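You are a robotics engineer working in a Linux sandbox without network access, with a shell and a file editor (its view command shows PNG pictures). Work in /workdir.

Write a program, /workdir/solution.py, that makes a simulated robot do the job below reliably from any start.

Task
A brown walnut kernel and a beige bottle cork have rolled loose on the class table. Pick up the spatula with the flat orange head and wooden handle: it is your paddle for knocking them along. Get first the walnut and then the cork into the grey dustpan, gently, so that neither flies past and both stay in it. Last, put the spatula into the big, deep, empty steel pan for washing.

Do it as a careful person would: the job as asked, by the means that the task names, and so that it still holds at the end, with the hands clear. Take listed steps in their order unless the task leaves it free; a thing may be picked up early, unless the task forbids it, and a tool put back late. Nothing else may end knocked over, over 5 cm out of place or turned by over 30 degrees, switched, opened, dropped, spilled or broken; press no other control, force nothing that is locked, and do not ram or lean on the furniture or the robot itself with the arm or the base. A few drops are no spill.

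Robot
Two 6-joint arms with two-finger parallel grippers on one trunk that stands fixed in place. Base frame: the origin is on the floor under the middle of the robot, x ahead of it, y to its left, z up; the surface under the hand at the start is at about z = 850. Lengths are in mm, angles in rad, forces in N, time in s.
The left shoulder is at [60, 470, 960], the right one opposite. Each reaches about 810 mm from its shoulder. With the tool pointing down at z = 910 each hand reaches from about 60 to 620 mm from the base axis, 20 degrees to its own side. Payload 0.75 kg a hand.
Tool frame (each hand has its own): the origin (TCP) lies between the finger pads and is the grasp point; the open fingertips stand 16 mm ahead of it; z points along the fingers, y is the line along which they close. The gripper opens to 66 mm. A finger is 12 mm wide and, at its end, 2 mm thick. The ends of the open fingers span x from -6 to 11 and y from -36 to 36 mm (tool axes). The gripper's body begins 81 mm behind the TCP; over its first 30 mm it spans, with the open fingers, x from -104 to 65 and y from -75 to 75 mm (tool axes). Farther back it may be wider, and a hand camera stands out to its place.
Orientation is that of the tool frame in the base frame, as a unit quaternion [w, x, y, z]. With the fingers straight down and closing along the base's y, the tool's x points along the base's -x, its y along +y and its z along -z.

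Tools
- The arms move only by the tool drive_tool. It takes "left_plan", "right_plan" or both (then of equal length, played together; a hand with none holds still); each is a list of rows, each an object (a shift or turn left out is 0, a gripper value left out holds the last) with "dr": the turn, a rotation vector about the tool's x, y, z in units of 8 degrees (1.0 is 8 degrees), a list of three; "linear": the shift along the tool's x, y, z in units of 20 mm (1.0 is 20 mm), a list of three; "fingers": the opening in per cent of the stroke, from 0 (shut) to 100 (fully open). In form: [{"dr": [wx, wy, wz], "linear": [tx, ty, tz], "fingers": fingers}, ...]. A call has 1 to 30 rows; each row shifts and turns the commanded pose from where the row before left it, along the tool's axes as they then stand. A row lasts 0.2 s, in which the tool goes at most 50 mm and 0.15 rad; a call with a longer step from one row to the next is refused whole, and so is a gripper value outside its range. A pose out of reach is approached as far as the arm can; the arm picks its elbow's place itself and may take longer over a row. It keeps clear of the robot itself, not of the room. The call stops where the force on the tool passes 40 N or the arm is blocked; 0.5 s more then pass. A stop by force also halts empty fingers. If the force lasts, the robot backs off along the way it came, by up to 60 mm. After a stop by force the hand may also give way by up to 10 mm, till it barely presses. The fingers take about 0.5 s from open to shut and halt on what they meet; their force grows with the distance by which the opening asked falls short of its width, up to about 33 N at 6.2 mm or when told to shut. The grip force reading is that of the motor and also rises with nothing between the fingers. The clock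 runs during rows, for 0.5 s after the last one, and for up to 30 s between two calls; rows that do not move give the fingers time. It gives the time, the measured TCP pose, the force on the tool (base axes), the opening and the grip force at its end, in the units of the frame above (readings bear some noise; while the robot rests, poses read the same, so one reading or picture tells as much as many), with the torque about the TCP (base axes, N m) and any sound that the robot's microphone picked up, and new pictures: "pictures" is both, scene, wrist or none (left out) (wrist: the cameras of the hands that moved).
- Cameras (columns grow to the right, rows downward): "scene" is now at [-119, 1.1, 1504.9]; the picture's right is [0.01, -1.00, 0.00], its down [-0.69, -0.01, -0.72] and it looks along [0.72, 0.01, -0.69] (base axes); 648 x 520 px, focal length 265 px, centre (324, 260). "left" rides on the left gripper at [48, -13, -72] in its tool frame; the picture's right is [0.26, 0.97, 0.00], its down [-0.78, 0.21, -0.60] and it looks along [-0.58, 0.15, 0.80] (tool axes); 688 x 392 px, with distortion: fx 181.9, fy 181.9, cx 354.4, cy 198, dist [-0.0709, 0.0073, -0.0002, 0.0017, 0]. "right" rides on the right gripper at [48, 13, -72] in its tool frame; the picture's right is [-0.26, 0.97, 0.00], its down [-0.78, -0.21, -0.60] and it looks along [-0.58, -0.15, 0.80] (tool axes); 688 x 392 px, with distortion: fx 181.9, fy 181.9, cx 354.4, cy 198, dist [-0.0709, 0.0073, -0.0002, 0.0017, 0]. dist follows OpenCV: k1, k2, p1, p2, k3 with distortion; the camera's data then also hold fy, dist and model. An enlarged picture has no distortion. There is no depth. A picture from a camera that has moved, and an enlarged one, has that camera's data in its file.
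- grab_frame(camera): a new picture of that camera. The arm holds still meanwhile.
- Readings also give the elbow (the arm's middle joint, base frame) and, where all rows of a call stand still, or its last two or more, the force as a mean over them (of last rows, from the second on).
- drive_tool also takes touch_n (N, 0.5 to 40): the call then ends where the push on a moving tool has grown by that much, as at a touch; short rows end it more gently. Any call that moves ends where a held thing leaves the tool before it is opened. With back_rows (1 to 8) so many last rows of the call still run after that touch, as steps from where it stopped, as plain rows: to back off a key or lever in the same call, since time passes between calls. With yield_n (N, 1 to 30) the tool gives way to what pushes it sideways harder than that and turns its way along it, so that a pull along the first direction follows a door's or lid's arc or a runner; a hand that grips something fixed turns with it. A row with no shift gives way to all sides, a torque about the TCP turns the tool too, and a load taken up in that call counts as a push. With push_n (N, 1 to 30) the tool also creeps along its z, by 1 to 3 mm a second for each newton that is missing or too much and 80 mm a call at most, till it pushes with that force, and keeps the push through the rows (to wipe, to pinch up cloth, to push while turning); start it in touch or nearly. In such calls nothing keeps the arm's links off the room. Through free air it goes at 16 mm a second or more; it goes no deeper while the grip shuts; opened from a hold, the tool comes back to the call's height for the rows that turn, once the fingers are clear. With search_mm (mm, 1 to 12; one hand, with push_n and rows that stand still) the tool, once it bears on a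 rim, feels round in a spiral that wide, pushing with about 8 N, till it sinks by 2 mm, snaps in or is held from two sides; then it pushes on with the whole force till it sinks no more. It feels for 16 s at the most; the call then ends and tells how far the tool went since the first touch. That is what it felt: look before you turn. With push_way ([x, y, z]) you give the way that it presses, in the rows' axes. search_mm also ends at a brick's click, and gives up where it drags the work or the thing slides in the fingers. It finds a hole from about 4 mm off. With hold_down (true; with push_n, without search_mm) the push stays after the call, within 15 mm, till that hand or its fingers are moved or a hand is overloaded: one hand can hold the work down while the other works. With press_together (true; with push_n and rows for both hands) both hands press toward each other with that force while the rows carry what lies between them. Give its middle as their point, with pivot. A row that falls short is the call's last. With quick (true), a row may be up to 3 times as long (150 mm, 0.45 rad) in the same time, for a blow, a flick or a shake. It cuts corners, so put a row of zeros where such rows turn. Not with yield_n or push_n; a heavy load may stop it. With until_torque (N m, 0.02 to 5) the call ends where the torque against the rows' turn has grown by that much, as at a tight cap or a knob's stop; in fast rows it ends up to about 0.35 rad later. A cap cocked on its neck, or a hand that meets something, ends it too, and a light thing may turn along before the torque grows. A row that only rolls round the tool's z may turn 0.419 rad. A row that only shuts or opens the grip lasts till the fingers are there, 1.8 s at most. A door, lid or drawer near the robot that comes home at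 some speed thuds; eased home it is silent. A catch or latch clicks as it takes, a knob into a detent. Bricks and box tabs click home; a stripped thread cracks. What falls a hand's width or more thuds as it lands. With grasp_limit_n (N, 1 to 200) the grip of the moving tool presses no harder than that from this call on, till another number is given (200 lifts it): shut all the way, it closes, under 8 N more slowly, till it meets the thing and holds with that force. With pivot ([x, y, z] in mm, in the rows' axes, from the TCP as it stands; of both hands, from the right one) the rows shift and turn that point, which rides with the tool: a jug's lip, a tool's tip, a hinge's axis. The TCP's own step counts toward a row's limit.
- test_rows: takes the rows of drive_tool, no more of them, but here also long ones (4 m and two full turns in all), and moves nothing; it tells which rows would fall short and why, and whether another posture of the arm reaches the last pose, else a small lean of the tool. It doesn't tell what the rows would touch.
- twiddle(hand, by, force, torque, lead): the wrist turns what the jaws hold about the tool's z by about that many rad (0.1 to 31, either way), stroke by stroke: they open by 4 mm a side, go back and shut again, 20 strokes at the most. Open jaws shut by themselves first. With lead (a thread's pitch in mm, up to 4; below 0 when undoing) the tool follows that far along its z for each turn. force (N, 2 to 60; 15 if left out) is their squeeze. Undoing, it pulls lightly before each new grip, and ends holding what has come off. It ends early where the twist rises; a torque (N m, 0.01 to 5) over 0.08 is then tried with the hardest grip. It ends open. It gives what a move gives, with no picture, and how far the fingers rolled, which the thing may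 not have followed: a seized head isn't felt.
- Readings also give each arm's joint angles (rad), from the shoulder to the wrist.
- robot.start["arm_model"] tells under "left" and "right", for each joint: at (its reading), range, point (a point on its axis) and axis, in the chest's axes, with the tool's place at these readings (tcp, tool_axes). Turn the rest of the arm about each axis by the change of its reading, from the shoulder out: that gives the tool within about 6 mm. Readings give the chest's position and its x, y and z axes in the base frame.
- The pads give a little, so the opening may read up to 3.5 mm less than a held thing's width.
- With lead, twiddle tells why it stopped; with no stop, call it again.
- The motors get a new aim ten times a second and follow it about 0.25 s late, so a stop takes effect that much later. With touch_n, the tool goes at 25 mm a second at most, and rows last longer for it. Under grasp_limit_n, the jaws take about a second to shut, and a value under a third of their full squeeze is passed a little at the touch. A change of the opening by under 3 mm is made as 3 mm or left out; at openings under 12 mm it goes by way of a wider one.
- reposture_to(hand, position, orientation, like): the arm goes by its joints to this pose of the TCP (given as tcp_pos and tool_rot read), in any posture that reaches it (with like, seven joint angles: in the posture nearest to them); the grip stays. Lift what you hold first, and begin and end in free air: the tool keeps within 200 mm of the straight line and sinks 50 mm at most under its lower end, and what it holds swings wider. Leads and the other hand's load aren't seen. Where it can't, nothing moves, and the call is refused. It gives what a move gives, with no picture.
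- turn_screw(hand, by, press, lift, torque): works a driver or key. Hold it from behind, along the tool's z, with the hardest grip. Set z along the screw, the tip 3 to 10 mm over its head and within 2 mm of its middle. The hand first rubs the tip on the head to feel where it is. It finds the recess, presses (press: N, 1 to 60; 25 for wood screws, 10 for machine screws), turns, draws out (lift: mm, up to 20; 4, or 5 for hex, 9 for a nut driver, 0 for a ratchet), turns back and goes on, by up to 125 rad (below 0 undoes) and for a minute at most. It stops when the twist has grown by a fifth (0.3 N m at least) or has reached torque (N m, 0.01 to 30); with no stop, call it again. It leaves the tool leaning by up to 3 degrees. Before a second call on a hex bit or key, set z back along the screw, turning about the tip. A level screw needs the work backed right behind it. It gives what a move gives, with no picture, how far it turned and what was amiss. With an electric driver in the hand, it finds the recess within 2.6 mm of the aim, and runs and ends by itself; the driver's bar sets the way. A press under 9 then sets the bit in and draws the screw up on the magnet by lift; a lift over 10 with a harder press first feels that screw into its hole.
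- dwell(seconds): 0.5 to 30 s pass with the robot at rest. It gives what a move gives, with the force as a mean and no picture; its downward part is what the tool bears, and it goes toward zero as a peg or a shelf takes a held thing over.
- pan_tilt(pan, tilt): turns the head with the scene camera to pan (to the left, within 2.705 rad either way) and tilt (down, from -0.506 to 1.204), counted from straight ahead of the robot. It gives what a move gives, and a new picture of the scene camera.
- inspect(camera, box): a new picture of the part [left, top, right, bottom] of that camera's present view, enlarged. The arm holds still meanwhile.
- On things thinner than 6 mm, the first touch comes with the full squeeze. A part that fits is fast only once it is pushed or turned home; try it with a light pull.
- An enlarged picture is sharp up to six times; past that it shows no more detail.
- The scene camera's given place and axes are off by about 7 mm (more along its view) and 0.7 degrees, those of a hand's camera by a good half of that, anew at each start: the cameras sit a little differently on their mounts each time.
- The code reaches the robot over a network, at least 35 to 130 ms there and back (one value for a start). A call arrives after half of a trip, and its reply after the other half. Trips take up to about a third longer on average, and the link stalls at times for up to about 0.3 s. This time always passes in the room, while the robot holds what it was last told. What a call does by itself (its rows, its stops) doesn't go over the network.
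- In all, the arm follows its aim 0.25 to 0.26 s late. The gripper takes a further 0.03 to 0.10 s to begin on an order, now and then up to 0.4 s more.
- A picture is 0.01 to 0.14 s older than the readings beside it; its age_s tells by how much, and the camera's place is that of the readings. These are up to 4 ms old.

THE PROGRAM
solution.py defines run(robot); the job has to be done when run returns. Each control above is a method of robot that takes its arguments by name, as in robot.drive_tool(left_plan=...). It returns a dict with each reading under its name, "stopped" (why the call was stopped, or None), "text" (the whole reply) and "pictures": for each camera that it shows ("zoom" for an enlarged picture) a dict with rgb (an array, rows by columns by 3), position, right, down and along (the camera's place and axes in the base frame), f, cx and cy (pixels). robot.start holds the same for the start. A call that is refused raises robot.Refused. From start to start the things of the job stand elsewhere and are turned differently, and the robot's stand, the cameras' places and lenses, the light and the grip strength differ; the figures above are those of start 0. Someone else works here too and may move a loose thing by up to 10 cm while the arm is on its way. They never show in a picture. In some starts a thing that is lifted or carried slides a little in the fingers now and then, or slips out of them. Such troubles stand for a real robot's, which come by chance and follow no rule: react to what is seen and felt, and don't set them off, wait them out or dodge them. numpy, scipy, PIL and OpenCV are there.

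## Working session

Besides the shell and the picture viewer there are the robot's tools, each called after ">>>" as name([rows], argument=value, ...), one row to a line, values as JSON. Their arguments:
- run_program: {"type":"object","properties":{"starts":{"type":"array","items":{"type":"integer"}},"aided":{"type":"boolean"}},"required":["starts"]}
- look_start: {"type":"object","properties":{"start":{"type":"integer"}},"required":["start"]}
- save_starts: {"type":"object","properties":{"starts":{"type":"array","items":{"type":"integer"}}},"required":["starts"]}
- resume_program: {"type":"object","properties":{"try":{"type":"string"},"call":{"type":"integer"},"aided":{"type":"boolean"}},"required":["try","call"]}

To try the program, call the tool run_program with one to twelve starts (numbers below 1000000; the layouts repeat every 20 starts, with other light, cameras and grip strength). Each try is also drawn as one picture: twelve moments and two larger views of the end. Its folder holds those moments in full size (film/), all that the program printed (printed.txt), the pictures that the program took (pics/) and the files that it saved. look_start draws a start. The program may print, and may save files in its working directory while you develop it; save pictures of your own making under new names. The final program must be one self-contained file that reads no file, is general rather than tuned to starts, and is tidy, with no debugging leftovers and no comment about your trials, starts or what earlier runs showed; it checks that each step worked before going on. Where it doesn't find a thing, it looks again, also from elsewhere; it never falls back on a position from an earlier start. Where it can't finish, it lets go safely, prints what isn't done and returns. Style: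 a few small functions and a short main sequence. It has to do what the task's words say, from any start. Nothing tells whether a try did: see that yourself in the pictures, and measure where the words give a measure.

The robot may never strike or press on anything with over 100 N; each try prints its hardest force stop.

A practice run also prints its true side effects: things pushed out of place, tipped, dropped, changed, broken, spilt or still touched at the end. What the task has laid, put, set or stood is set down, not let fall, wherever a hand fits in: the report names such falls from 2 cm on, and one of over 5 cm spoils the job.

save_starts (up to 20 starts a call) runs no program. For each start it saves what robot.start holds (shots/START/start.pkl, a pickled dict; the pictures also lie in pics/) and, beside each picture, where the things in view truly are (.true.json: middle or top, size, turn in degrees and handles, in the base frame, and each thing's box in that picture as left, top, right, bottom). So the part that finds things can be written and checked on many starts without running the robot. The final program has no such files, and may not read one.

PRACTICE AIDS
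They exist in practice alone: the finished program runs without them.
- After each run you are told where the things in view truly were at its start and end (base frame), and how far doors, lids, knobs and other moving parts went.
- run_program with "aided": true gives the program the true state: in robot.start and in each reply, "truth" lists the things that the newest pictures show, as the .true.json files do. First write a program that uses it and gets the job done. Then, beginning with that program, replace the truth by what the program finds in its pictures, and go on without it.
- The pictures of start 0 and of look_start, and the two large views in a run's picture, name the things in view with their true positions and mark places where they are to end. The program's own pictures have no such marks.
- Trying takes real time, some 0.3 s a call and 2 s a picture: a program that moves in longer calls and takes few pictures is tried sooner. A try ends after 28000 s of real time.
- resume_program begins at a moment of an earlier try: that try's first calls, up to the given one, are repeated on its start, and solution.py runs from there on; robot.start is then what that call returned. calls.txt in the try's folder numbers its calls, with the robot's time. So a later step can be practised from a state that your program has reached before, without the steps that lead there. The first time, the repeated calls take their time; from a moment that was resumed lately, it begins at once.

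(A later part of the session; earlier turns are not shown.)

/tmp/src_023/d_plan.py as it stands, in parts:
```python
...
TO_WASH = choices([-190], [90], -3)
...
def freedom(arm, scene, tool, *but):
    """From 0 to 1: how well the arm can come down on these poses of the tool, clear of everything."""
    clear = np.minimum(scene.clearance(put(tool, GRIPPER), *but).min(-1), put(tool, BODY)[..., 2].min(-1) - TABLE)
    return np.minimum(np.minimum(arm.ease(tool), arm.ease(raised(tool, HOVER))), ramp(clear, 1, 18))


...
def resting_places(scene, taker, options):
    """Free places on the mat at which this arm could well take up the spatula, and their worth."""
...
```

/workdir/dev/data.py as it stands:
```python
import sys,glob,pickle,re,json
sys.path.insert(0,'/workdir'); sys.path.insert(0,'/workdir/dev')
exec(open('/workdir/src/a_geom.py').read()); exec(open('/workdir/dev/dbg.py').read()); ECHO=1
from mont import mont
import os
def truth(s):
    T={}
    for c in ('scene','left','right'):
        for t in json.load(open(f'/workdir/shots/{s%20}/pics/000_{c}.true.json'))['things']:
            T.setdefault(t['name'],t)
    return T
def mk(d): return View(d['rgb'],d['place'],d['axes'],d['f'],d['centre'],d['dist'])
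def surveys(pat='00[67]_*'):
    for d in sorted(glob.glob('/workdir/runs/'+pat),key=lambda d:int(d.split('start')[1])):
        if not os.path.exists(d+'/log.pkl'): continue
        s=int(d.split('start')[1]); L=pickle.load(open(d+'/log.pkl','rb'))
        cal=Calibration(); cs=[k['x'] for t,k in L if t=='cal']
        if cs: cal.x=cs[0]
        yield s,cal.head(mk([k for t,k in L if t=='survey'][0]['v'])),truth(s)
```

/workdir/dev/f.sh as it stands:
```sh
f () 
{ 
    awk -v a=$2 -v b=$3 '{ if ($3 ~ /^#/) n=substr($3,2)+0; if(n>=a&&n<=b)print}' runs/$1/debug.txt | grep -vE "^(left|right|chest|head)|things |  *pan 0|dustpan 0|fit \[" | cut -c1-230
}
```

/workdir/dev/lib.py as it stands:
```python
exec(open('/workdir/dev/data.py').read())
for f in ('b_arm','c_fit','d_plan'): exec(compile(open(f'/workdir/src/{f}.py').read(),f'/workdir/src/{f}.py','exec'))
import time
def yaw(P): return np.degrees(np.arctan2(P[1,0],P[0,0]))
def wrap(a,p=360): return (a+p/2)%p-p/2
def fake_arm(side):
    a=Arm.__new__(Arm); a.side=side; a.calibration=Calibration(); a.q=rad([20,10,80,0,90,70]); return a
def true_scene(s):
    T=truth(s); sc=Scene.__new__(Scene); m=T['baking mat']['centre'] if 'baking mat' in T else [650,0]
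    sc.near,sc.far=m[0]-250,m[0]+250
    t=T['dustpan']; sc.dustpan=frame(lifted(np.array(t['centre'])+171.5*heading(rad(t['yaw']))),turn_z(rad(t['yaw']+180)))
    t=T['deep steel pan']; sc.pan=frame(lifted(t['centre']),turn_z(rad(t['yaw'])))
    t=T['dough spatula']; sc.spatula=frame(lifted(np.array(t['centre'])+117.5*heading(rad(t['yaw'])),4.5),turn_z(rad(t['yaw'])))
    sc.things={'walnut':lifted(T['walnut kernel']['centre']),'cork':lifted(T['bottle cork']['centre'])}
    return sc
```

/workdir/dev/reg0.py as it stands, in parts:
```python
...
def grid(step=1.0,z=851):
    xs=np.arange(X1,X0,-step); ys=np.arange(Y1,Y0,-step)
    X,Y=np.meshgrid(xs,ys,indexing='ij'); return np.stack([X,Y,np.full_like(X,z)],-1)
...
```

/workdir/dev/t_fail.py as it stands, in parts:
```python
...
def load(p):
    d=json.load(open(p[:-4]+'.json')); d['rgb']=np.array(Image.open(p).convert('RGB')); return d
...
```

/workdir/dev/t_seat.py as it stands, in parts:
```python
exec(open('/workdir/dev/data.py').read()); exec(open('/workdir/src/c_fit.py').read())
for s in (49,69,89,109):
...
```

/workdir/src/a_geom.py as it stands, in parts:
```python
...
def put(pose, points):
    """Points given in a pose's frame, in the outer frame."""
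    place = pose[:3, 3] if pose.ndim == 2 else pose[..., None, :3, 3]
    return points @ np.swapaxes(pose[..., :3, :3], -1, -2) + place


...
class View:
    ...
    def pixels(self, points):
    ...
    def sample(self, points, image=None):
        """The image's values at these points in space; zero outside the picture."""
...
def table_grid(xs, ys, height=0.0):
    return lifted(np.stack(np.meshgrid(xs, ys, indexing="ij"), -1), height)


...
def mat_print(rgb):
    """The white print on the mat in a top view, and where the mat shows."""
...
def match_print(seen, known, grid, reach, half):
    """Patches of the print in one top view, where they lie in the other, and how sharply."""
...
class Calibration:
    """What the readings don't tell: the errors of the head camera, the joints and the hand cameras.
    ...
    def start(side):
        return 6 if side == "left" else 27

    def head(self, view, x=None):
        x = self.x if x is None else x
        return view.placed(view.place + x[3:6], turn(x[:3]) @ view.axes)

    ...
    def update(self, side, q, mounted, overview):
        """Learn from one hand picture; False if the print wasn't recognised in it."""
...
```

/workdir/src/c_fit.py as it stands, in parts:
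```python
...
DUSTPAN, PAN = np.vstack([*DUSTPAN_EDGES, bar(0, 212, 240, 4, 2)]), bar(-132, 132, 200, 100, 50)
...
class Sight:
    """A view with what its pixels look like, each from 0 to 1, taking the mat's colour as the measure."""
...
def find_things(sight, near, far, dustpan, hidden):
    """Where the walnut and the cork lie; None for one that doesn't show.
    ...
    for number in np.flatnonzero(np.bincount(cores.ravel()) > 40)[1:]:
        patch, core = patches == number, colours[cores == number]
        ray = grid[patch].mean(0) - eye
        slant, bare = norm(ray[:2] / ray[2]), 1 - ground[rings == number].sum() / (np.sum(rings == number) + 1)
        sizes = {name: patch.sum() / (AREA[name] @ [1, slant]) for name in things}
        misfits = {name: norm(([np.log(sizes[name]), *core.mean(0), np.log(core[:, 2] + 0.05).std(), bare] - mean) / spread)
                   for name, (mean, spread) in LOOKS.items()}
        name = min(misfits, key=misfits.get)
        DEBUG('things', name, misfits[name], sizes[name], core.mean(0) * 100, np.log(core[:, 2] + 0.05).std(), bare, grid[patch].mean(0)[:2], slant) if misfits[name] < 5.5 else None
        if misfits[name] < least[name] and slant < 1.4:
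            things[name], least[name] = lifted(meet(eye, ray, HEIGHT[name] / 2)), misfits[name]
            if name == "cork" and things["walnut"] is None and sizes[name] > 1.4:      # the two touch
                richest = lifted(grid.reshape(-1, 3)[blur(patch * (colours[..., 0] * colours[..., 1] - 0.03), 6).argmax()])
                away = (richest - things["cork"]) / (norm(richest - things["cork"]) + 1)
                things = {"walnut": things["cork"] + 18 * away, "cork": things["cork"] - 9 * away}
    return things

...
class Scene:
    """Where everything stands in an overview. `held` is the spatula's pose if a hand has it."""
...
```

View /workdir/runs/024_start327/film.png

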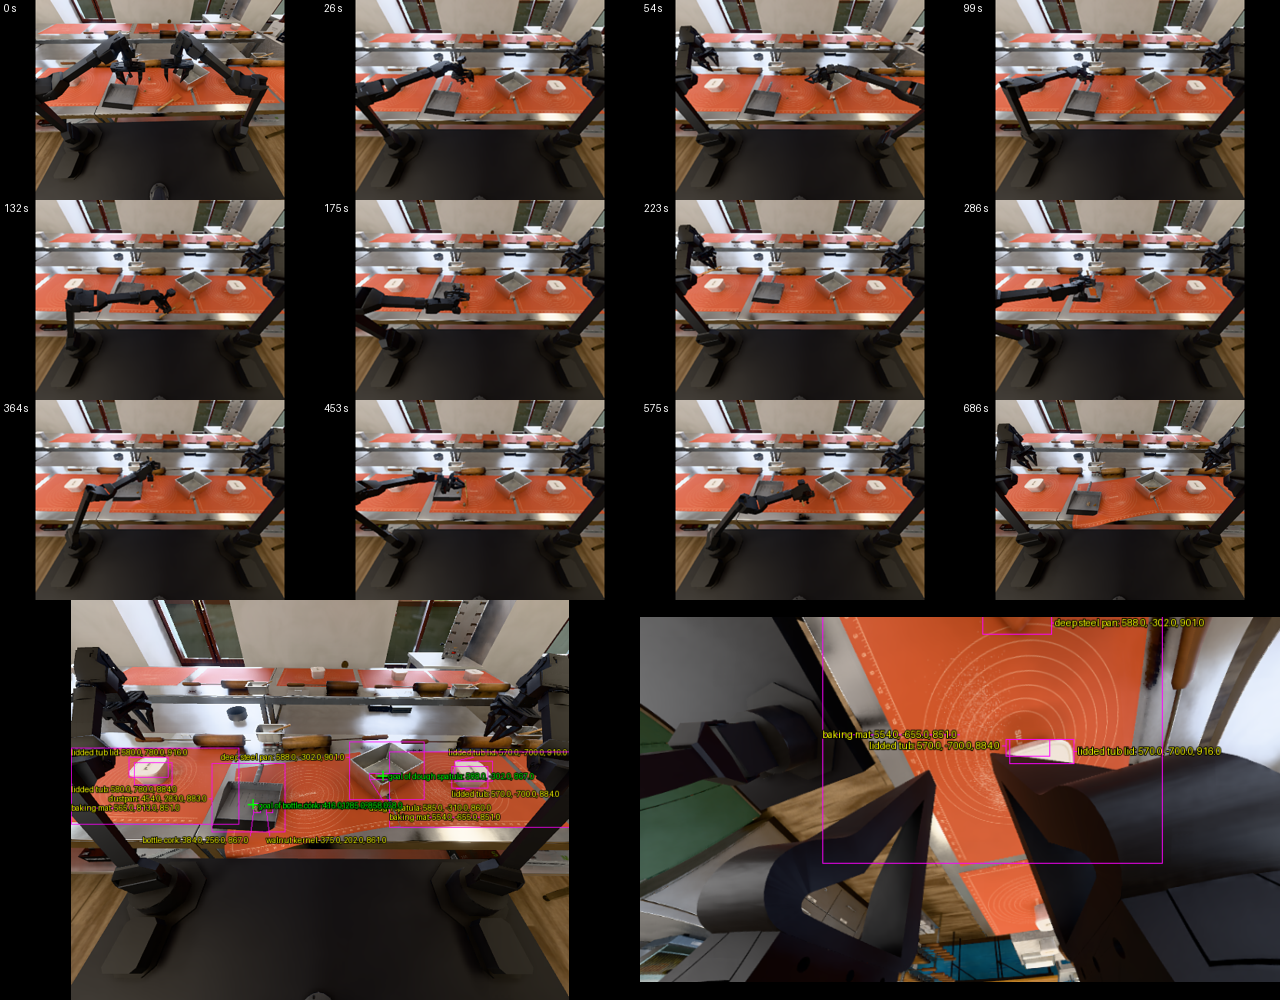

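```bash
cd /workdir && ls runs/024_start325 runs/024_start325/film | head -50; cat > /tmp/t.py <<'E'
exec(open('/workdir/dev/lib.py').read())
L=pickle.load(open('/workdir/runs/024_start325/log.pkl','rb'))
ims=[]
for t,k in L:
    if t in('sight','rest') and k['side']=='right' and 440<k['n']<480:
        print(t,k['n'],np.degrees(k['q']).round()); ims.append(k['v']['rgb'])
ims=ims[:4]
cv2.imwrite('/workdir/v/a.png',np.vstack([np.hstack(ims[:2]),np.hstack(ims[2:4])])[...,::-1])
L=pickle.load(open('/workdir/runs/024_start328/log.pkl','rb'))
S=[k for t,k in L if t=='scene' and k['n']==331][0]
c=Calibration(); c.x=S['x']; v=c.head(mk(S['v'])); p=v.pixels(np.array([505,288,860.])).astype(int)
im=v.rgb[max(0,p[1]-90):p[1]+90,p[0]-140:p[0]+140]
cv2.imwrite('/workdir/v/b.png',cv2.resize(im,None,fx=3,fy=3,interpolation=cv2.INTER_CUBIC)[...,::-1])
E
python3 /tmp/t.py; . dev/f.sh; grep -E "sight right" runs/024_start325/debug.txt | head -12
```

```text
runs/024_start325:
calls.txt
debug.txt
dv_061_take.png
dv_217_take.png
dv_234_take.png
dv_254_take.png
dv_445_take.png
dv_478_take.png
dv_536_take.png
dv_558_take.png
film
film.png
log.pkl
pics
printed.txt
solution.py

runs/024_start325/film:
00_0s.png
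01_40s.png
02_68s.png
03_113s.png
04_168s.png
05_246s.png
06_307s.png
07_450s.png
08_565s.png
09_781s.png
10_918s.png
11_1049s.png
sight 444 [ 51.  46.  45.  -4.  91. 105.]
sight 461 [  4.  44.  34.  -4. 104.  -5.]
sight 472 [ 20.  15.  65.   0. 101.  20.]
sight 474 [ 45.  15.  65.   0. 100.  45.]
sight 477 [ 41.  44.  54. -27.  65.  53.]
 104   48 #16 sight right 105 117 15.5
 119   54 #18 sight right 143 169 75.2
 146   68 #21 sight right 40 99 20.3
 173   86 #27 sight right 104 113 7.9
 182   93 #29 sight right 176 196 33.8
 199  106 #32 sight right 13 26 1.7
2492  771 #444 sight right 8 39 10.5
2551  794 #461 sight right 16 24 15.1
2624  826 #472 sight right 59 94 26.9
2634  830 #474 sight right 52 62 3.0
2680  852 #483 sight right 34 35 11.5
2764  883 #494 sight right 58 101 10.4
```

View /workdir/v/a.png

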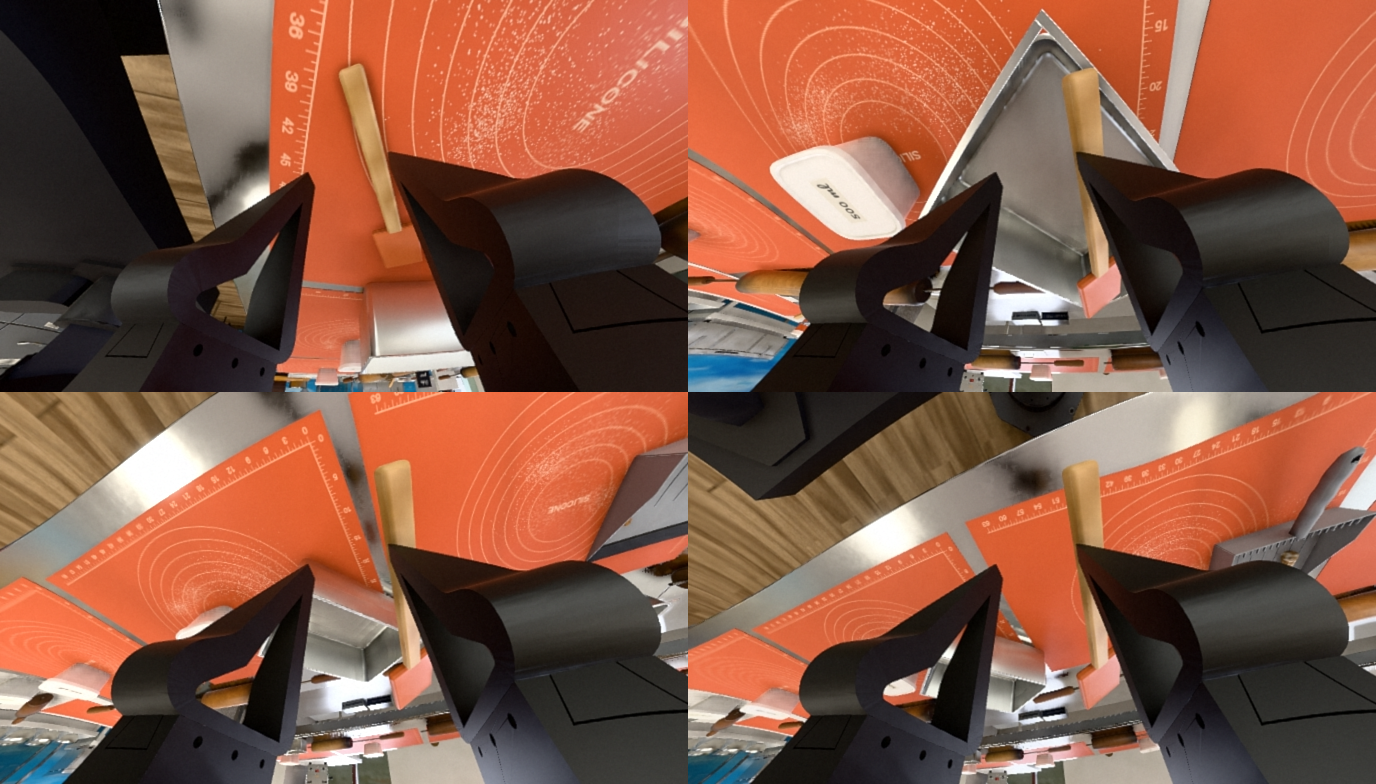

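View /workdir/v/b.png

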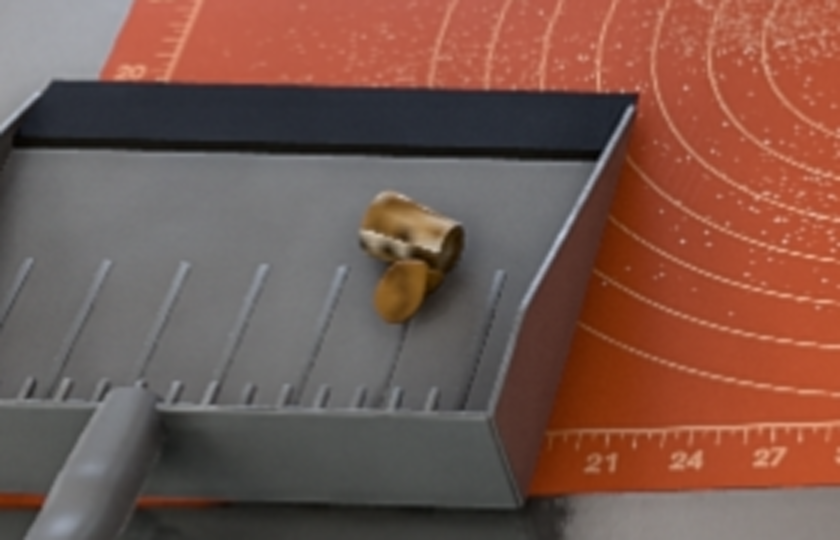

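```bash
cd /workdir && for d in runs/02[34]_*; do echo -n "${d:5:3}_${d:14} "; grep -E " sight " $d/debug.txt | awk '{printf "%s%s/%s:%d ", substr($5,1,1),$6,$7,$8}' | cut -c1-330; echo; done; grep -h "gripped" runs/02[34]_*/debug.txt | awk '{$1="";$2="";$3="";$4="";print}' | tr -d '[]' | awk '{printf "(%s %s|%s %s %s) ",$1,$2,$3,$4,$5}'
```

```text
023_302 l148/162:4 l205/209:3 l185/187:0 r173/189:0 r182/190:9 r149/151:0 r69/78:1 r69/74:0 r77/80:0 l69/73:0 l72/77:2 l132/138:1 l96/100:0 l123/126:0 l127/131:0 l148/151:3 l78/78:0 l187/205:2 l159/167:0 l99/109:0 l67/68:0 l67/67:0 l107/112:0 l106/113:0 l120/124:0 l126/126:0 l171/174:1 r104/115:2 r39/40:0 r18/18:0 

023_304 l177/199:4 l176/200:4 l193/213:4 r171/188:3 r215/223:2 r184/201:2 l85/88:1 l94/97:0 l99/110:0 l150/163:1 l100/103:0 l87/99:0 l165/179:0 l133/145:0 l156/163:0 l163/170:0 l140/142:0 l68/70:0 l86/93:1 l71/79:0 r140/152:1 r149/160:0 r42/47:0 r33/36:0 

023_306 l227/245:6 l206/222:2 l203/206:2 r177/190:3 r187/189:1 r119/121:0 l96/102:0 l115/136:0 l209/227:1 l121/130:1 l52/53:1 l123/139:0 l210/222:0 l136/144:1 l134/147:0 l94/102:0 r92/102:2 r61/63:0 r28/28:0 

023_310 l169/180:4 l246/264:2 l181/200:1 r204/220:2 r224/234:3 r184/188:2 l86/96:0 l211/221:1 l191/207:2 l43/45:0 l123/134:1 l182/200:0 l170/188:0 l98/99:0 r131/136:1 r25/26:0 r24/24:0 

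023_312 l157/175:5 l209/241:1 l201/208:2 r169/193:5 r181/188:4 r174/185:0 l86/95:1 l131/142:1 l117/123:1 l32/32:0 l73/79:0 l126/142:0 l146/153:0 l123/128:1 l69/72:0 r161/168:1 r58/58:1 r56/57:0 

023_316 l174/196:1 l190/200:7 l165/181:3 r161/188:1 r155/163:5 r143/147:3 l77/89:5 l114/124:1 l169/181:0 l129/139:1 l99/115:0 l29/29:0 l48/61:0 l167/177:1 l130/144:0 l135/148:0 l82/89:1 r86/102:0 r38/40:0 r35/37:0 

023_317 l142/152:4 l197/203:2 l203/212:2 r170/190:0 r207/208:0 r185/188:1 l66/68:4 l61/66:0 l97/101:0 l116/134:0 l139/143:2 l144/147:0 l89/93:0 l169/178:0 l207/212:1 l184/192:1 l136/151:0 l81/82:0 l150/153:0 l144/152:0 l111/112:0 r54/57:0 r62/67:0 l111/117:0 l155/169:0 l39/40:0 l48/54:0 r183/193:0 r167/178:0 r18/18:0 l110/115:0 l146/160

023_319 l127/137:2 l218/234:1 l171/187:2 r173/200:1 r228/239:1 r189/215:0 r83/91:1 r81/85:0 l68/73:1 l69/70:0 l81/96:1 l145/155:0 l168/177:1 l184/196:0 l93/106:0 l188/195:0 l76/82:0 l120/125:0 l149/157:1 l208/213:0 l214/221:0 l149/155:0 r79/85:0 r94/95:1 r29/30:1 

024_302 l156/169:4 l204/211:4 l171/174:0 r171/189:1 r186/191:9 r149/149:1 r76/82:0 r77/77:0 l78/83:0 l101/104:2 l173/182:2 l161/168:1 l113/117:1 l141/144:2 l78/78:0 l115/122:1 l134/137:1 l176/179:0 l158/168:0 r106/112:0 r115/121:0 r37/37:0 r19/19:0 r21/21:0 

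024_321 l187/209:9 l176/185:8 l167/176:4 r142/169:3 r165/186:3 r118/123:0 r67/70:1 r68/68:3 l56/57:2 l78/85:0 l110/115:1 l117/123:1 l94/102:0 l98/101:0 l133/138:1 l79/84:3 l79/82:0 l46/48:2 l71/78:1 l92/103:0 l91/93:0 r111/122:1 r124/136:3 r50/50:1 r38/39:0 

024_323 l145/154:4 l188/198:2 l135/143:1 r163/185:6 r167/182:7 r126/131:1 l65/68:0 l113/117:0 l195/209:1 l200/216:1 l174/187:2 l138/143:0 l58/59:0 l61/67:0 l118/121:1 l194/207:0 l173/193:0 l156/179:0 l181/193:0 l21/25:0 r95/102:0 r101/104:2 r59/78:0 

024_325 l186/203:5 l201/229:1 l201/217:1 r105/117:15 r143/169:75 r40/99:20 r104/113:7 r176/196:33 r13/26:1 l104/105:3 l74/80:6 l138/156:1 l146/167:1 l69/76:1 l124/131:1 l134/152:1 l209/219:0 l60/65:0 l68/75:1 l60/60:0 l80/89:0 l146/163:1 l162/192:0 l89/105:0 l98/114:0 l112/122:0 l150/151:0 l59/59:0 r8/39:10 r16/24:15 l192/202:1 l185/200

024_327 l172/192:1 l205/209:5 l215/222:0 r145/170:10 r207/212:3 r169/175:5 l102/102:1 l68/76:1 l67/68:1 l120/126:1 l116/130:1 l89/105:2 l79/95:1 l40/40:0 l44/51:0 l95/107:0 l134/145:1 l95/113:1 l57/60:0 l40/43:0 r89/104:1 r22/22:1 r31/31:4 

024_328 l161/179:4 l164/178:1 l232/236:2 r105/130:2 r217/230:4 r198/206:2 l80/84:1 r51/62:10 r49/49:0 l99/101:0 l78/79:1 l63/66:0 l29/29:0 l64/64:0 l77/80:1 l63/65:0 l27/29:0 l106/109:1 l164/166:2 l94/106:1 l22/22:0 r153/167:3 r83/95:1 r34/38:2 l166/168:1 l76/77:0 l57/57:0 

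024_329 l192/216:2 l181/188:2 l177/187:1 r170/202:1 r188/193:3 r155/159:0 l70/79:1 l76/82:0 l72/76:0 l69/74:1 l73/77:0 l74/76:0 

024_333 l211/224:1 l210/220:2 l161/172:1 r197/209:2 r220/237:1 r184/193:0 l103/104:0 r50/50:1 r91/98:4 l74/90:0 l90/101:1 l165/173:2 l151/166:0 l116/122:0 l105/111:2 l190/204:0 l48/52:0 l48/52:0 l33/33:1 l63/65:0 l121/138:0 l143/153:1 l54/55:1 l126/133:0 l135/150:0 l42/45:0 r108/115:0 r108/110:2 r59/60:0 

(15.0 23.9|-1.1 -0.7 0.4) (15.0 23.7|0.3 -0.6 0.2) (15.0 24.0|0. -0.4 1.9) (15.1 24.1|0.8 -1.5 0.4) (15.0 24.3|1.2 -0.1 0.9) (15.0 24.0|-0.1 0.5 1.5) (15.0 24.5|1. -0.1 0.8) (14.9 27.7|1.5 0.5 0.9) (14.9 27.8|0.8 -0.1 0.8) (14.9 28.5|1.9 0.3 1.3) (14.9 27.9|1.6 -0.3 1.5) (14.9 28.0|0.4 0.9 0.5) (14.9 22.0|-0. -0.5 0.8) (15.2 21.8|0.8 1.4 0.9) (15.0 27.3|-1.2 -0.5 -1.7) (15.0 27.5|0.5 -0.8 -0.2) (14.8 33.3|-0.2 -0.7 0.1) (14.8 32.8|-0.3 0.6 0.9) (14.9 25.2|-0.1 0.5 1.5) (14.9 26.8|-0.5 -2. 1.1) (14.7 33.0|-0.2 0.4 1.4) (15.0 33.3|0.2 0.5 1.5) (15.0 32.6|0.8 1.8 -1.7) (15.0 21.6|0.5 0.3 1.7) (15.0 22.3|-2. 1.2 -0.8) (15.0 21.8|0.5 0.4 0.5) (15.0 22.3|-1.8 1.8 -1.5) (15.0 22.0|0. 0.7 1.7) (15.0 23.7|-0.2 0.6 1.6) (15.0 24.2|0.7 -0.5 -0.8) (15.1 23.9|-0. 0.3 1.3) (15.0 24.4|0.9 0.2 1.2) (15.0 23.6|0.7 -0.5 1.3) (14.8 33.5|-0.5 -0.4 1.1) (14.7 33.3|-1.8 0.5 -0.5) (14.8 32.7|-0.2 -0.2 0.5) (14.8 32.9|-0. -0.5 1.2) (14.8 33.3|-0.6 0.2 1.1) (14.8 33.9|0.8 -0.9 1.4) (15.0 33.5|0.3 0.3 -0.5) (15.0 32.7|1.3 1.2 0.7) (15.0 29.9|-2.4 -0.8 -0.3) (15.1 23.2|1.7 0.2 1.6) (15.1 22.9|-0.5 -1.1 -0.2) (15.1 23.0|0.3 -0.4 1.3) (15.1 23.2|0.4 -0.4 0.9) (0.0 17.6|0.2 2.8 -4.1) (14.7 33.5|-0.2 -0. 0.9) (14.7 32.7|0.9 0.5 0.5) (14.8 33.8|-1. -0. -0.3) (14.8 32.8|1.1 0.2 0.2) (14.8 33.7|0.8 0.7 0.8) (14.8 32.7|0.4 1.4 0.3) (14.9 33.1|-0.4 0.3 0.3) (14.9 33.0|-1.3 1.1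 -0.2) (14.9 33.3|-1.3 -0.6 -1.9) (14.9 33.0|2. 0.3 1.1) (14.9 33.1|-0.8 -0.8 -0.) (14.9 32.7|-2. 1.2 0.5) 
```

```bash
cd /workdir && cat > dev/t_cal2.py <<'E'
exec(open('/workdir/dev/lib.py').read())
def load(d):
    L=pickle.load(open(f'/workdir/runs/{d}/log.pkl','rb')); out=[]; ov=None
    for t,k in L:
        if t=='scene': ov=mk(k['v'])
        if t=='sight': out.append((k['n'],k['side'],k['q'],mk(k['v']),ov,k['x']))
    return out
def show(c,side):
    a=c.x[c.start(side):][:21]; print('      off',np.degrees(a[:6]),'cam',np.degrees(a[12:15]),a[15:18],'base',a[18:21],'head',np.degrees(c.x[:3]),c.x[3:6])
if __name__=='__main__':
    S=load('024_start325'); left=[s for s in S if s[1]=='left'][:3]; right=[s for s in S if s[1]=='right']
    c0=Calibration()
    for n,side,q,v,ov,x in left: c0.update(side,q,v,ov)
    import copy as cp
    for order in ([0,1,2],[1,0,2,6],[2,0,1,6],[4,3,5,6]):
        c=cp.deepcopy(c0); print(order)
        for i in order:
            n,side,q,v,ov,x=right[i]; c.update(side,q,v,ov); show(c,side)
E
python3 dev/t_cal2.py
```

```text
sight left 186 203 5.3
sight left 201 229 1.6
sight left 202 220 1.9
[0, 1, 2]
sight right 103 116 15.4
      off [-3.  -0.7  0.7  1.4 -2.6 -2.2] cam [-0.2  0.   0. ] [-0.5 -4.   1.8] base [ 0.2 -1.8 -0.9] head [-0.5 -0.8  0.2] [ 4.8  5.2 -3.5]
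sight right 155 180 79.0
      off [-1.5 -0.3  2.1  3.1 -3.8  0.8] cam [-0.2 -1.   0.2] [ -1.5 -16.   -1.1] base [ 0.6 -1.4  2.2] head [-0.6 -0.8 -0.3] [  5.5   5.5 -11.6]
sight right 42 102 24.3
      off [-1.5 -0.3  2.1  3.1 -3.8  0.8] cam [-0.2 -1.   0.2] [ -1.5 -16.   -1.1] base [ 0.6 -1.4  2.2] head [-0.6 -0.8 -0.3] [  5.5   5.5 -11.6]
[1, 0, 2, 6]
sight right 110 146 6.6
      off [-0.9 -0.3  0.3  1.7 -1.5  4.4] cam [-0.1 -0.   0.1] [-0.2 -0.6 -0.6] base [-0.4 -0.1  0.1] head [-0.6 -0.8  0.2] [ 6.8  0.9 -4.2]
sight right 179 196 8.0
      off [-0.3 -0.5  0.4  1.4 -2.3  5.3] cam [-0.1 -0.4  0.1] [2.3 2.7 1.4] base [-0.5 -1.  -1.2] head [-0.6 -0.8  0.3] [ 7.1  3.3 -3.3]
sight right 208 215 3.9
      off [-0.2 -0.4  0.2  1.3 -2.1  5.6] cam [-0.1 -0.4  0.1] [0.6 2.4 2.7] base [-0.5 -1.1 -1.4] head [-0.6 -0.8  0.3] [ 8.   3.4 -4.6]
sight right 68 74 1.0
      off [-0.2 -0.  -0.3  1.4 -2.   5.5] cam [-0.1 -0.4  0.1] [0.4 2.2 2.9] base [-0.7 -1.3 -0.8] head [-0.6 -0.8  0.4] [ 8.6  3.9 -4. ]
[2, 0, 1, 6]
sight right 119 158 14.3
      off [-2.  -0.5  0.7  4.4 -3.9  0.1] cam [ 0.1 -0.2 -0. ] [3.2 2.1 0.7] base [-0.1 -1.5 -0.8] head [-0.5 -0.8  0.2] [ 5.9  4.6 -4.2]
sight right 81 104 16.1
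      off [-1.3 -0.7  2.   2.6 -4.   2.3] cam [ 0.2 -0.9  0.1] [ 3.4 -0.2 -0.5] base [ 0.1 -2.2 -0.2] head [-0.5 -0.8 -0. ] [ 6.2  6.9 -7.3]
sight right 216 230 83.2
      off [-1.4 -0.1  1.9  3.1 -4.6  1.8] cam [ 0.1 -1.   0.1] [ 5.3 -3.4 -2.1] base [-0.5 -0.9  1.4] head [-0.6 -0.9  0.4] [ 8.6  2.6 -6.1]
sight right 28 56 18.3
      off [-1.4 -0.1  1.9  3.1 -4.6  1.8] cam [ 0.1 -1.   0.1] [ 5.3 -3.4 -2.1] base [-0.5 -0.9  1.4] head [-0.6 -0.9  0.4] [ 8.6  2.6 -6.1]
[4, 3, 5, 6]
sight right 102 136 6.0
      off [-0.9 -0.3  0.3  1.6 -1.5  4.4] cam [-0.1 -0.   0.1] [-0.1 -0.7 -0.6] base [-0.4 -0.1  0.1] head [-0.5 -0.8  0.2] [ 6.7  0.9 -4.5]
sight right 175 191 8.5
      off [-0.4 -0.5  0.4  1.4 -2.2  5.3] cam [-0.1 -0.4  0.1] [2.2 2.6 1.5] base [-0.5 -0.9 -1.2] head [-0.6 -0.8  0.2] [ 6.8  3.3 -3.2]
sight right 200 214 2.9
      off [-0.2 -0.4  0.1  1.4 -2.   5.5] cam [-0.2 -0.4  0.1] [0.6 2.7 2.9] base [-0.6 -1.  -1.3] head [-0.6 -0.8  0.3] [ 7.7  3.3 -4.3]
sight right 66 71 2.0
      off [-0.2  0.2 -0.6  1.4 -1.8  5.5] cam [-0.1 -0.4  0.1] [0.4 2.3 2.8] base [-0.8 -1.5 -0.4] head [-0.6 -0.8  0.4] [ 8.4  4.3 -3.4]
```

```bash
cd /workdir && cat > dev/t_slides.py <<'E'
exec(open('/workdir/dev/lib.py').read())
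for d in sorted(glob.glob('/workdir/runs/0[12]*')):
    try: L=pickle.load(open(d+'/log.pkl','rb'))
    except Exception: continue
    txt=open(d+'/debug.txt').read(); ns=[int(m) for m in re.findall(r'#(\d+)\s+slid',txt)]
    S=[k for t,k in L if t=='scene']
    for n in ns:
        a=[k for k in S if k['n']<n][-1]; b=[k for k in S if k['n']>n]
        if not b: continue
        b=b[0]; m=(inv(a['s']['dustpan'])@b['s']['dustpan'])[:2,3]
        # shift of the print
        g=table_grid(np.arange(190.0,910),np.arange(-500.0,620)); c=Calibration(); c.x=b['x']
        f=match_print(mat_print(c.head(mk(a['v'])).sample(g)),mat_print(c.head(mk(b['v'])).sample(g)),g,40,40)
        sel=(f[0][:,1]>-200)&(f[0][:,1]<330); sh=norm((f[1]-f[0])[sel,:2],axis=1)
        print(d[14:],n,'move',m,'yaw',round(yaw(a['s']['dustpan'])),'near',a['s']['near'],b['s']['near'],'print shift 50/90%',np.percentile(sh,[50,90]))
E
python3 dev/t_slides.py; . dev/f.sh; f 024_start327 365 385; sed -n 366,384p runs/024_start327/calls.txt | tr '\n' ';'
```

```text
010_start125 20 move [197.    4.4] yaw 178 near 350.0 350.0 print shift 50/90% [0.3 2. ]
010_start125 38 move [197.    4.4] yaw 178 near 350.0 350.0 print shift 50/90% [0.3 2. ]
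011_start140 501 move [-51.8  26. ] yaw 16 near 296.0 296.0 print shift 50/90% [0.  0.2]
011_start145 44 move [197.5   3.7] yaw 179 near 356.0 356.0 print shift 50/90% [0.1 1.8]
011_start153 39 move [198.6   4.4] yaw -172 near 254.0 260.0 print shift 50/90% [ 5.8 11.2]
013_start163 457 move [-27.7   2.9] yaw 4 near 304.0 304.0 print shift 50/90% [0.6 1.3]
013_start167 38 move [151.3   0.5] yaw -8 near 302.0 300.0 print shift 50/90% [0.  0.2]
013_start167 426 move [-192.5   45.2] yaw 2 near 302.0 300.0 print shift 50/90% [1.9 3.2]
013_start168 35 move [77.3  4.7] yaw 179 near 400.0 400.0 print shift 50/90% [0.2 1.5]
013_start175 40 move [79.4 -2.6] yaw -6 near 350.0 352.0 print shift 50/90% [0.4 1.4]
013_start178 36 move [120.8   0.3] yaw 1 near 252.0 252.0 print shift 50/90% [0.1 0.7]
013_start178 406 move [-162.4   54.2] yaw 15 near 254.0 252.0 print shift 50/90% [0.9 2.3]
014_start163 410 move [-28.8  15.9] yaw 9 near 304.0 304.0 print shift 50/90% [0.1 0.2]
014_start167 41 move [111.9   0.5] yaw -8 near 300.0 300.0 print shift 50/90% [0.3 0.9]
014_start168 36 move [79.   1.6] yaw 179 near 400.0 398.0 print shift 50/90% [2.3 3.7]
014_start168 391 move [-89.1  -2.5] yaw 178 near 400.0 398.0 print shift 50/90% [0.2 1. ]
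014_start175 38 move [33.8 -2.2] yaw -6 near 350.0 352.0 print shift 50/90% [0.1 0.6]
014_start175 398 move [-43.9   7. ] yaw 3 near 354.0 316.0 print shift 50/90% [24.8 36.3]
022_start43 40 move [75.6 43.5] yaw 0 near 300.0 302.0 print shift 50/90% [0.7 3.2]
022_start43 55 move [-42.2 -74.8] yaw -30 near 302.0 302.0 print shift 50/90% [0.1 2.3]
022_start45 35 move [79.8 45.9] yaw 178 near 346.0 346.0 print shift 50/90% [0.1 1.1]
022_start45 54 move [-47.  -77.5] yaw 148 near 346.0 348.0 print shift 50/90% [1.9 5.2]
022_start47 35 move [76.7 40.4] yaw -8 near 296.0 296.0 print shift 50/90% [0.1 1. ]
022_start47 51 move [-44.3 -72.8] yaw -38 near 296.0 296.0 print shift 50/90% [0.1 0.5]
022_start55 40 move [76.1 42.4] yaw -5 near 350.0 352.0 print shift 50/90% [0.2 2.2]
022_start55 55 move [-44.1 -76.7] yaw -35 near 352.0 346.0 print shift 50/90% [3.6 6.3]
023_start302 488 move [-37.9  17.3] yaw 30 near 248.0 248.0 print shift 50/90% [0.2 0.9]
023_start317 39 move [77.7  0.1] yaw -10 near 298.0 300.0 print shift 50/90% [1.6 3.8]
023_start317 418 move [-111.7   27.9] yaw -5 near 304.0 300.0 print shift 50/90% [1.1 3.5]
024_start323 380 move [-38.8  23.1] yaw 13 near 304.0 304.0 print shift 50/90% [0.1 1. ]
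024_start325 53 move [193.6   6.1] yaw 177 near 344.0 342.0 print shift 50/90% [0.1 1.5]
024_start325 437 move [-195.7  -22.9] yaw 174 near 350.0 350.0 print shift 50/90% [1.7 3.5]
024_start327 37 move [119.2  -3.2] yaw -8 near 298.0 300.0 print shift 50/90% [0.5 2.5]
024_start327 380 move [-146.3    0.7] yaw -3 near 304.0 172.0 print shift 50/90% [34.3 42.4]
024_start328 35 move [76.5  1.3] yaw 178 near 398.0 398.0 print shift 50/90% [0.1 0.7]
024_start333 39 move [199.6   9.7] yaw -172 near 254.0 256.0 print shift 50/90% [0.3 1.5]
024_start333 454 move [-207.  -25.] yaw -175 near 266.0 262.0 print shift 50/90% [1.9 3.6]
1897  589 #365 SCENE dp [596.6 279.6] -3 (598 279 32 y177 t0) pan [ 587.6 -302.7] 125 (588 -302 50 y124 t0) sp (array([448.4,   4.4]), 15) (449 2 5 y14 t0)
1897  589 #365        walnut [518.4 201.2] in dp [ 97.3 -82.2] (521 198 10 y127 t169) cork [524.3 253.6] in dp [100.6 -29.5] (529 251 16 y86 t97)
1897  589 #365 travel left [20. 44. 46. -9. 60. 18.] 0.19
1909  596 #367 sight left 40 43 0.1
1912  596 #368 bared [0.0, 0.0, 0.0, 0.0]
1927  604 #375     handle 21.7 W (520 197 10 y126 t169) C (528 250 16 y85 t97) D (598 277 32 y176 t0)
1994  613 #380     slid 21.7 W (371 205 10 y125 t169) C (381 258 16 y84 t97) D (451 283 32 y174 t0)
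2009  616 #382 travel left [-14.  16.  50.   0. 114.  76.] 0.23
2027  621 #385 SCENE dp [450.3 284.6] -4 (452 284 32 y176 t0) pan [ 587.3 -302.5] 125 (588 -302 50 y124 t0) sp (array([387.8, -13.6]), 27) (388 -16 5 y26 t0)
2027  621 #385        walnut [370.4 208.1] in dp [ 96.9 -81.7] (373 205 10 y126 t169) cork [377.6 260.8] in dp [100.5 -28.6] (382 258 16 y85 t97)
2027  621 #385 travel right [60. 32. 70. -6. 78. 29.] 0.2
366 596.3 s drive_tool;367 596.4 s grab_frame;368 597.1 s inspect;369 598.4 s drive_tool;370 599.6 s drive_tool;371 600.7 s drive_tool;372 601.7 s drive_tool;373 602.5 s drive_tool;374 603.3 s drive_tool;375 604.3 s drive_tool;376 605.9 s drive_tool;377 607.7 s drive_tool;378 609.5 s drive_tool;379 611.1 s drive_tool;380 612.9 s drive_tool;381 613.9 s drive_tool;382 615.6 s drive_tool;383 620.9 s drive_tool;384 621.0 s inspect;
```

```bash
cd /workdir && cat > dev/t_merge.py <<'E'
exec(open('/workdir/dev/lib.py').read())
src=open('/workdir/src/c_fit.py').read().replace("if misfits[name] < 5.5 else None","if norm(grid[patch].mean(0)[:2]-NEARPT) < 45 else None"); exec(src)
for d in sorted(glob.glob('/workdir/runs/0[12]*')):
    try: L=pickle.load(open(d+'/log.pkl','rb'))
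    except Exception: continue
    last=None
    for t,k in L:
        if t!='scene' or 'walnut kernel' not in k['T'] or 'bottle cork' not in k['T']: continue
        w,c=(np.array(k['T'][n]['centre']) for n in('walnut kernel','bottle cork'))
        if norm((w-c)[:2])<40 and (last is None or norm(w-last)>5):
            last=w; cal=Calibration(); cal.x=k['x']; s=Sight(cal.head(mk(k['v']))); S=k['s']; NEARPT=((w+c)/2)[:2]
            print(d[14:],k['n'],'w',w[:2],'c',c[:2],'d',round(norm((w-c)[:2])))
            r=find_things(s,S['near'],S['far'],S['dustpan'],[put(S['pan'],PAN)]); print('     ->',{a:None if b is None else b[:2] for a,b in r.items()})
E
python3 dev/t_merge.py; cat > /tmp/t.py <<'E'
exec(open('/workdir/dev/lib.py').read())
L=pickle.load(open('/workdir/runs/024_start328/log.pkl','rb'))
k=[k for t,k in L if t=='scene' and k['n']==356][0]; sc=Scene.__new__(Scene); vars(sc).update(k['s'])
st=[k for t,k in L if t=='seat' and k['n']==354][0]
l,r=fake_arm('left'),fake_arm('right'); l.calibration.x=r.calibration.x=k['x']
pl,w=resting_places(sc,r,TO_WASH); print(len(pl),w.max())
print(np.c_[put(pl,np.array([[-117.5,0,0]]))[:,0,:2],[yaw(p) for p in pl],w*10,10*freedom(l,sc,pl@inv(st['seat']))][:40])
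E
python3 /tmp/t.py
```

```text
010_start121 445 w [496. 220.] c [487. 254.] d 35
things cork 1.49 1.25 [ 9.8 36.3 73.4] 0.19 0.0 [488.7 254.1] 1.04
things walnut 1.44 0.92 [13.3 58.2 57.3] 0.16 0.0 [495.2 218. ] 1.03
     -> {'walnut': array([497.1, 218.7]), 'cork': array([484.4, 252.3])}
011_start153 104 w [523.  56.] c [530.  33.] d 24
things cork 2.1 1.27 [10.6 51.8 67.8] 0.21 0.01 [535.4  37. ] 1.02
     -> {'walnut': None, 'cork': array([530.9,  36.7])}
011_start153 131 w [524. 147.] c [500. 146.] d 24
things cork 1.71 1.22 [10.7 47.5 67.5] 0.22 0.0 [510.1 145.3] 1.01
     -> {'walnut': None, 'cork': array([505.7, 144.2])}
013_start171 237 w [528. 107.] c [535. 144.] d 38
things walnut 1.74 1.36 [17.7 67.9 60.3] 0.1 0.0 [524.6 102. ] 1.03
things cork 1.58 1.27 [ 9.6 35.7 75.7] 0.21 0.0 [537.8 141.5] 1.06
     -> {'walnut': array([526.6, 102.3]), 'cork': array([533.1, 140.5])}
013_start174 372 w [530. 212.] c [534. 242.] d 30
things cork 2.13 1.16 [ 8.  31.4 72. ] 0.19 0.0 [535.  242.8] 1.12
things walnut 1.15 0.86 [16.7 63.1 62.6] 0.09 0.0 [524.7 209.5] 1.08
     -> {'walnut': array([526.7, 210.1]), 'cork': array([530.3, 241.1])}
013_start175 350 w [606. 150.] c [588. 176.] d 32
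things cork 2.39 1.18 [ 7.9 29.7 74.9] 0.19 0.0 [591.6 178. ] 1.17
things walnut 2.62 0.84 [15.3 61.9 49.1] 0.21 0.0 [607.8 150.2] 1.18
     -> {'walnut': array([610.1, 150.7]), 'cork': array([586.5, 176.8])}
014_start163 383 w [554. 140.] c [565. 115.] d 27
things cork 2.5 1.63 [ 9.9 39.8 66.3] 0.26 0.0 [564.5 124.4] 1.09
     -> {'walnut': array([552.9, 139.2]), 'cork': array([563. , 115.8])}
014_start163 415 w [517. 136.] c [523. 109.] d 28
things cork 2.54 1.67 [10.4 41.2 66.9] 0.25 0.0 [524.  119.5] 1.03
     -> {'walnut': array([515., 135.]), 'cork': array([521.7, 110.4])}
014_start168 364 w [512. 265.] c [507. 294.] d 29
things cork 3.11 1.29 [ 8.1 30.  79.7] 0.29 0.0 [516.  297.4] 1.1
things walnut 2.06 1.2 [18.  68.6 52. ] 0.14 0.0 [508.1 264.3] 1.07
     -> {'walnut': array([510. , 265.1]), 'cork': array([511.5, 295.3])}
014_start168 396 w [602. 263.] c [597. 292.] d 29
things cork 3.25 1.27 [ 8.1 30.1 78.8] 0.31 0.0 [607.1 296.3] 1.23
things walnut 1.95 1.14 [17.  67.  51.4] 0.16 0.0 [598.3 263.1] 1.2
     -> {'walnut': array([600.6, 264. ]), 'cork': array([602. , 294.2])}
023_start304 337 w [559. 290.] c [554. 265.] d 25
things cork 2.88 1.6 [ 9.8 39.9 62.5] 0.28 0.0 [557.3 276.1] 1.15
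     -> {'walnut': array([559.7, 289.5]), 'cork': array([548.9, 266.5])}
023_start312 254 w [527. 218.] c [524. 253.] d 35
things cork 2.48 1.24 [ 8.8 36.2 67.8] 0.29 0.0 [526.  260.2] 1.1
things walnut 1.55 1.19 [17.2 66.9 57.7] 0.08 0.0 [518.5 218.8] 1.06
     -> {'walnut': array([520.5, 219.5]), 'cork': array([521.4, 258.3])}
023_start319 387 w [582.  93.] c [583. 128.] d 35
things cork 1.38 1.22 [10.3 38.1 75.9] 0.22 0.0 [587.  124.2] 1.12
things walnut 2.05 1.6 [17.5 66.2 66.8] 0.12 0.0 [582.4  86.1] 1.11
     -> {'walnut': array([584.6,  86.4]), 'cork': array([582. , 123.3])}
024_start321 337 w [483. 223.] c [482. 257.] d 34
things cork 1.67 1.2 [ 8.5 34.8 69.5] 0.2 0.0 [483.9 257.6] 1.03
things walnut 1.2 1.22 [15.7 64.9 57.4] 0.12 0.0 [483.2 219. ] 1.0
     -> {'walnut': array([485.1, 219.7]), 'cork': array([479.6, 255.7])}
024_start323 347 w [564. 144.] c [579. 114.] d 34
things walnut 1.26 1.23 [16.9 64.1 67.3] 0.15 0.0 [562.1 145.6] 1.09
things cork 1.45 1.16 [ 9.7 37.  68.5] 0.21 0.0 [581.3 115.1] 1.11
     -> {'walnut': array([564.2, 146. ]), 'cork': array([576.4, 114.3])}
024_start323 385 w [513. 135.] c [521. 103.] d 33
things walnut 1.35 1.19 [16.8 63.5 69.3] 0.16 0.0 [510.6 136.3] 1.01
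things cork 1.6 1.21 [10.6 39.8 67.5] 0.23 0.0 [522.9 105.1] 1.02
     -> {'walnut': array([512.6, 136.7]), 'cork': array([518.4, 104.4])}
024_start323 418 w [507. 137.] c [515. 105.] d 33
things cork 1.69 1.24 [10.6 39.5 68.3] 0.23 0.0 [516.9 106.6] 1.01
things walnut 1.41 1.18 [16.7 63.3 68.7] 0.17 0.0 [506.1 138. ] 1.0
     -> {'walnut': array([508. , 138.5]), 'cork': array([512.4, 105.9])}
024_start328 331 w [495. 288.] c [517. 289.] d 22
things cork 4.26 1.83 [13.6 50.1 67.8] 0.3 0.0 [513.2 295.3] 1.1
     -> {'walnut': None, 'cork': None}
024_start333 129 w [522.  60.] c [530.  37.] d 24
things cork 2.64 1.48 [11.3 51.9 67. ] 0.19 0.0 [533.6  44.7] 1.04
     -> {'walnut': array([519.4,  58.5]), 'cork': array([533.7,  37.3])}
024_start333 150 w [558.  67.] c [568.  43.] d 26
things cork 2.61 1.47 [11.2 51.9 67.2] 0.18 0.02 [571.5  50.4] 1.1
     -> {'walnut': array([555.7,  63.1]), 'cork': array([572.1,  43.5])}
024_start333 418 w [358. 134.] c [373.  98.] d 39
things walnut 1.86 0.85 [13.  54.9 65.1] 0.18 0.0 [363.9 135.1] 0.79
things cork 2.55 1.18 [ 9.7 37.1 68.5] 0.31 0.0 [383.7 100.4] 0.81
     -> {'walnut': array([365.5, 135.5]), 'cork': array([380.1,  99.7])}
024_start333 459 w [568. 169.] c [586. 134.] d 39
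things walnut 2.71 0.61 [15.5 63.2 54.4] 0.2 0.0 [572.2 166.8] 1.12
things cork 3.04 1.19 [ 9.4 36.3 63.9] 0.32 0.0 [598.2 136.4] 1.15
     -> {'walnut': array([574.4, 167.3]), 'cork': array([593.1, 135.4])}
30 1.0
[[ 448.  -140.    75.     7.4    0. ]
 [ 448.  -140.   -90.     9.7    0. ]
 [ 448.  -105.    75.     8.2    0. ]
 [ 448.   -70.    75.     8.2    0. ]
 [ 448.   -35.    75.     8.2    0. ]
 [ 448.   -35.    90.     9.7    0. ]
 [ 448.     0.    75.     8.2    0. ]
 [ 448.     0.    90.     9.7    0. ]
 [ 448.    35.    75.     4.     0. ]
 [ 483.  -105.    60.     7.6    0. ]
 [ 483.   -70.    60.    10.     0. ]
 [ 483.   -35.    60.    10.     0. ]
 [ 483.   -35.    75.    10.     0. ]
 [ 483.   -35.    90.    10.     0. ]
 [ 483.   -35.   105.     5.     0. ]
 [ 483.     0.    60.    10.     0. ]
 [ 483.     0.    75.     6.5    0. ]
 [ 518.  -105.    30.     7.     0. ]
 [ 518.   -70.    30.     7.7    0. ]
 [ 518.   -70.    45.    10.     0. ]
 [ 518.   -35.    30.     7.7    0. ]
 [ 518.   -35.    45.    10.     0. ]
 [ 518.   -35.    60.    10.     0. ]
 [ 518.   -35.    75.     4.6    0. ]
 [ 553.  -105.     0.    10.     0. ]
 [ 553.  -105.    15.     9.5    0. ]
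 [ 553.  -105.   -15.     6.     0. ]
 [ 553.   -70.    15.     5.7    0. ]
 [ 553.   -70.    30.     9.6    0. ]
 [ 553.   -70.    45.     5.8    0. ]]
```

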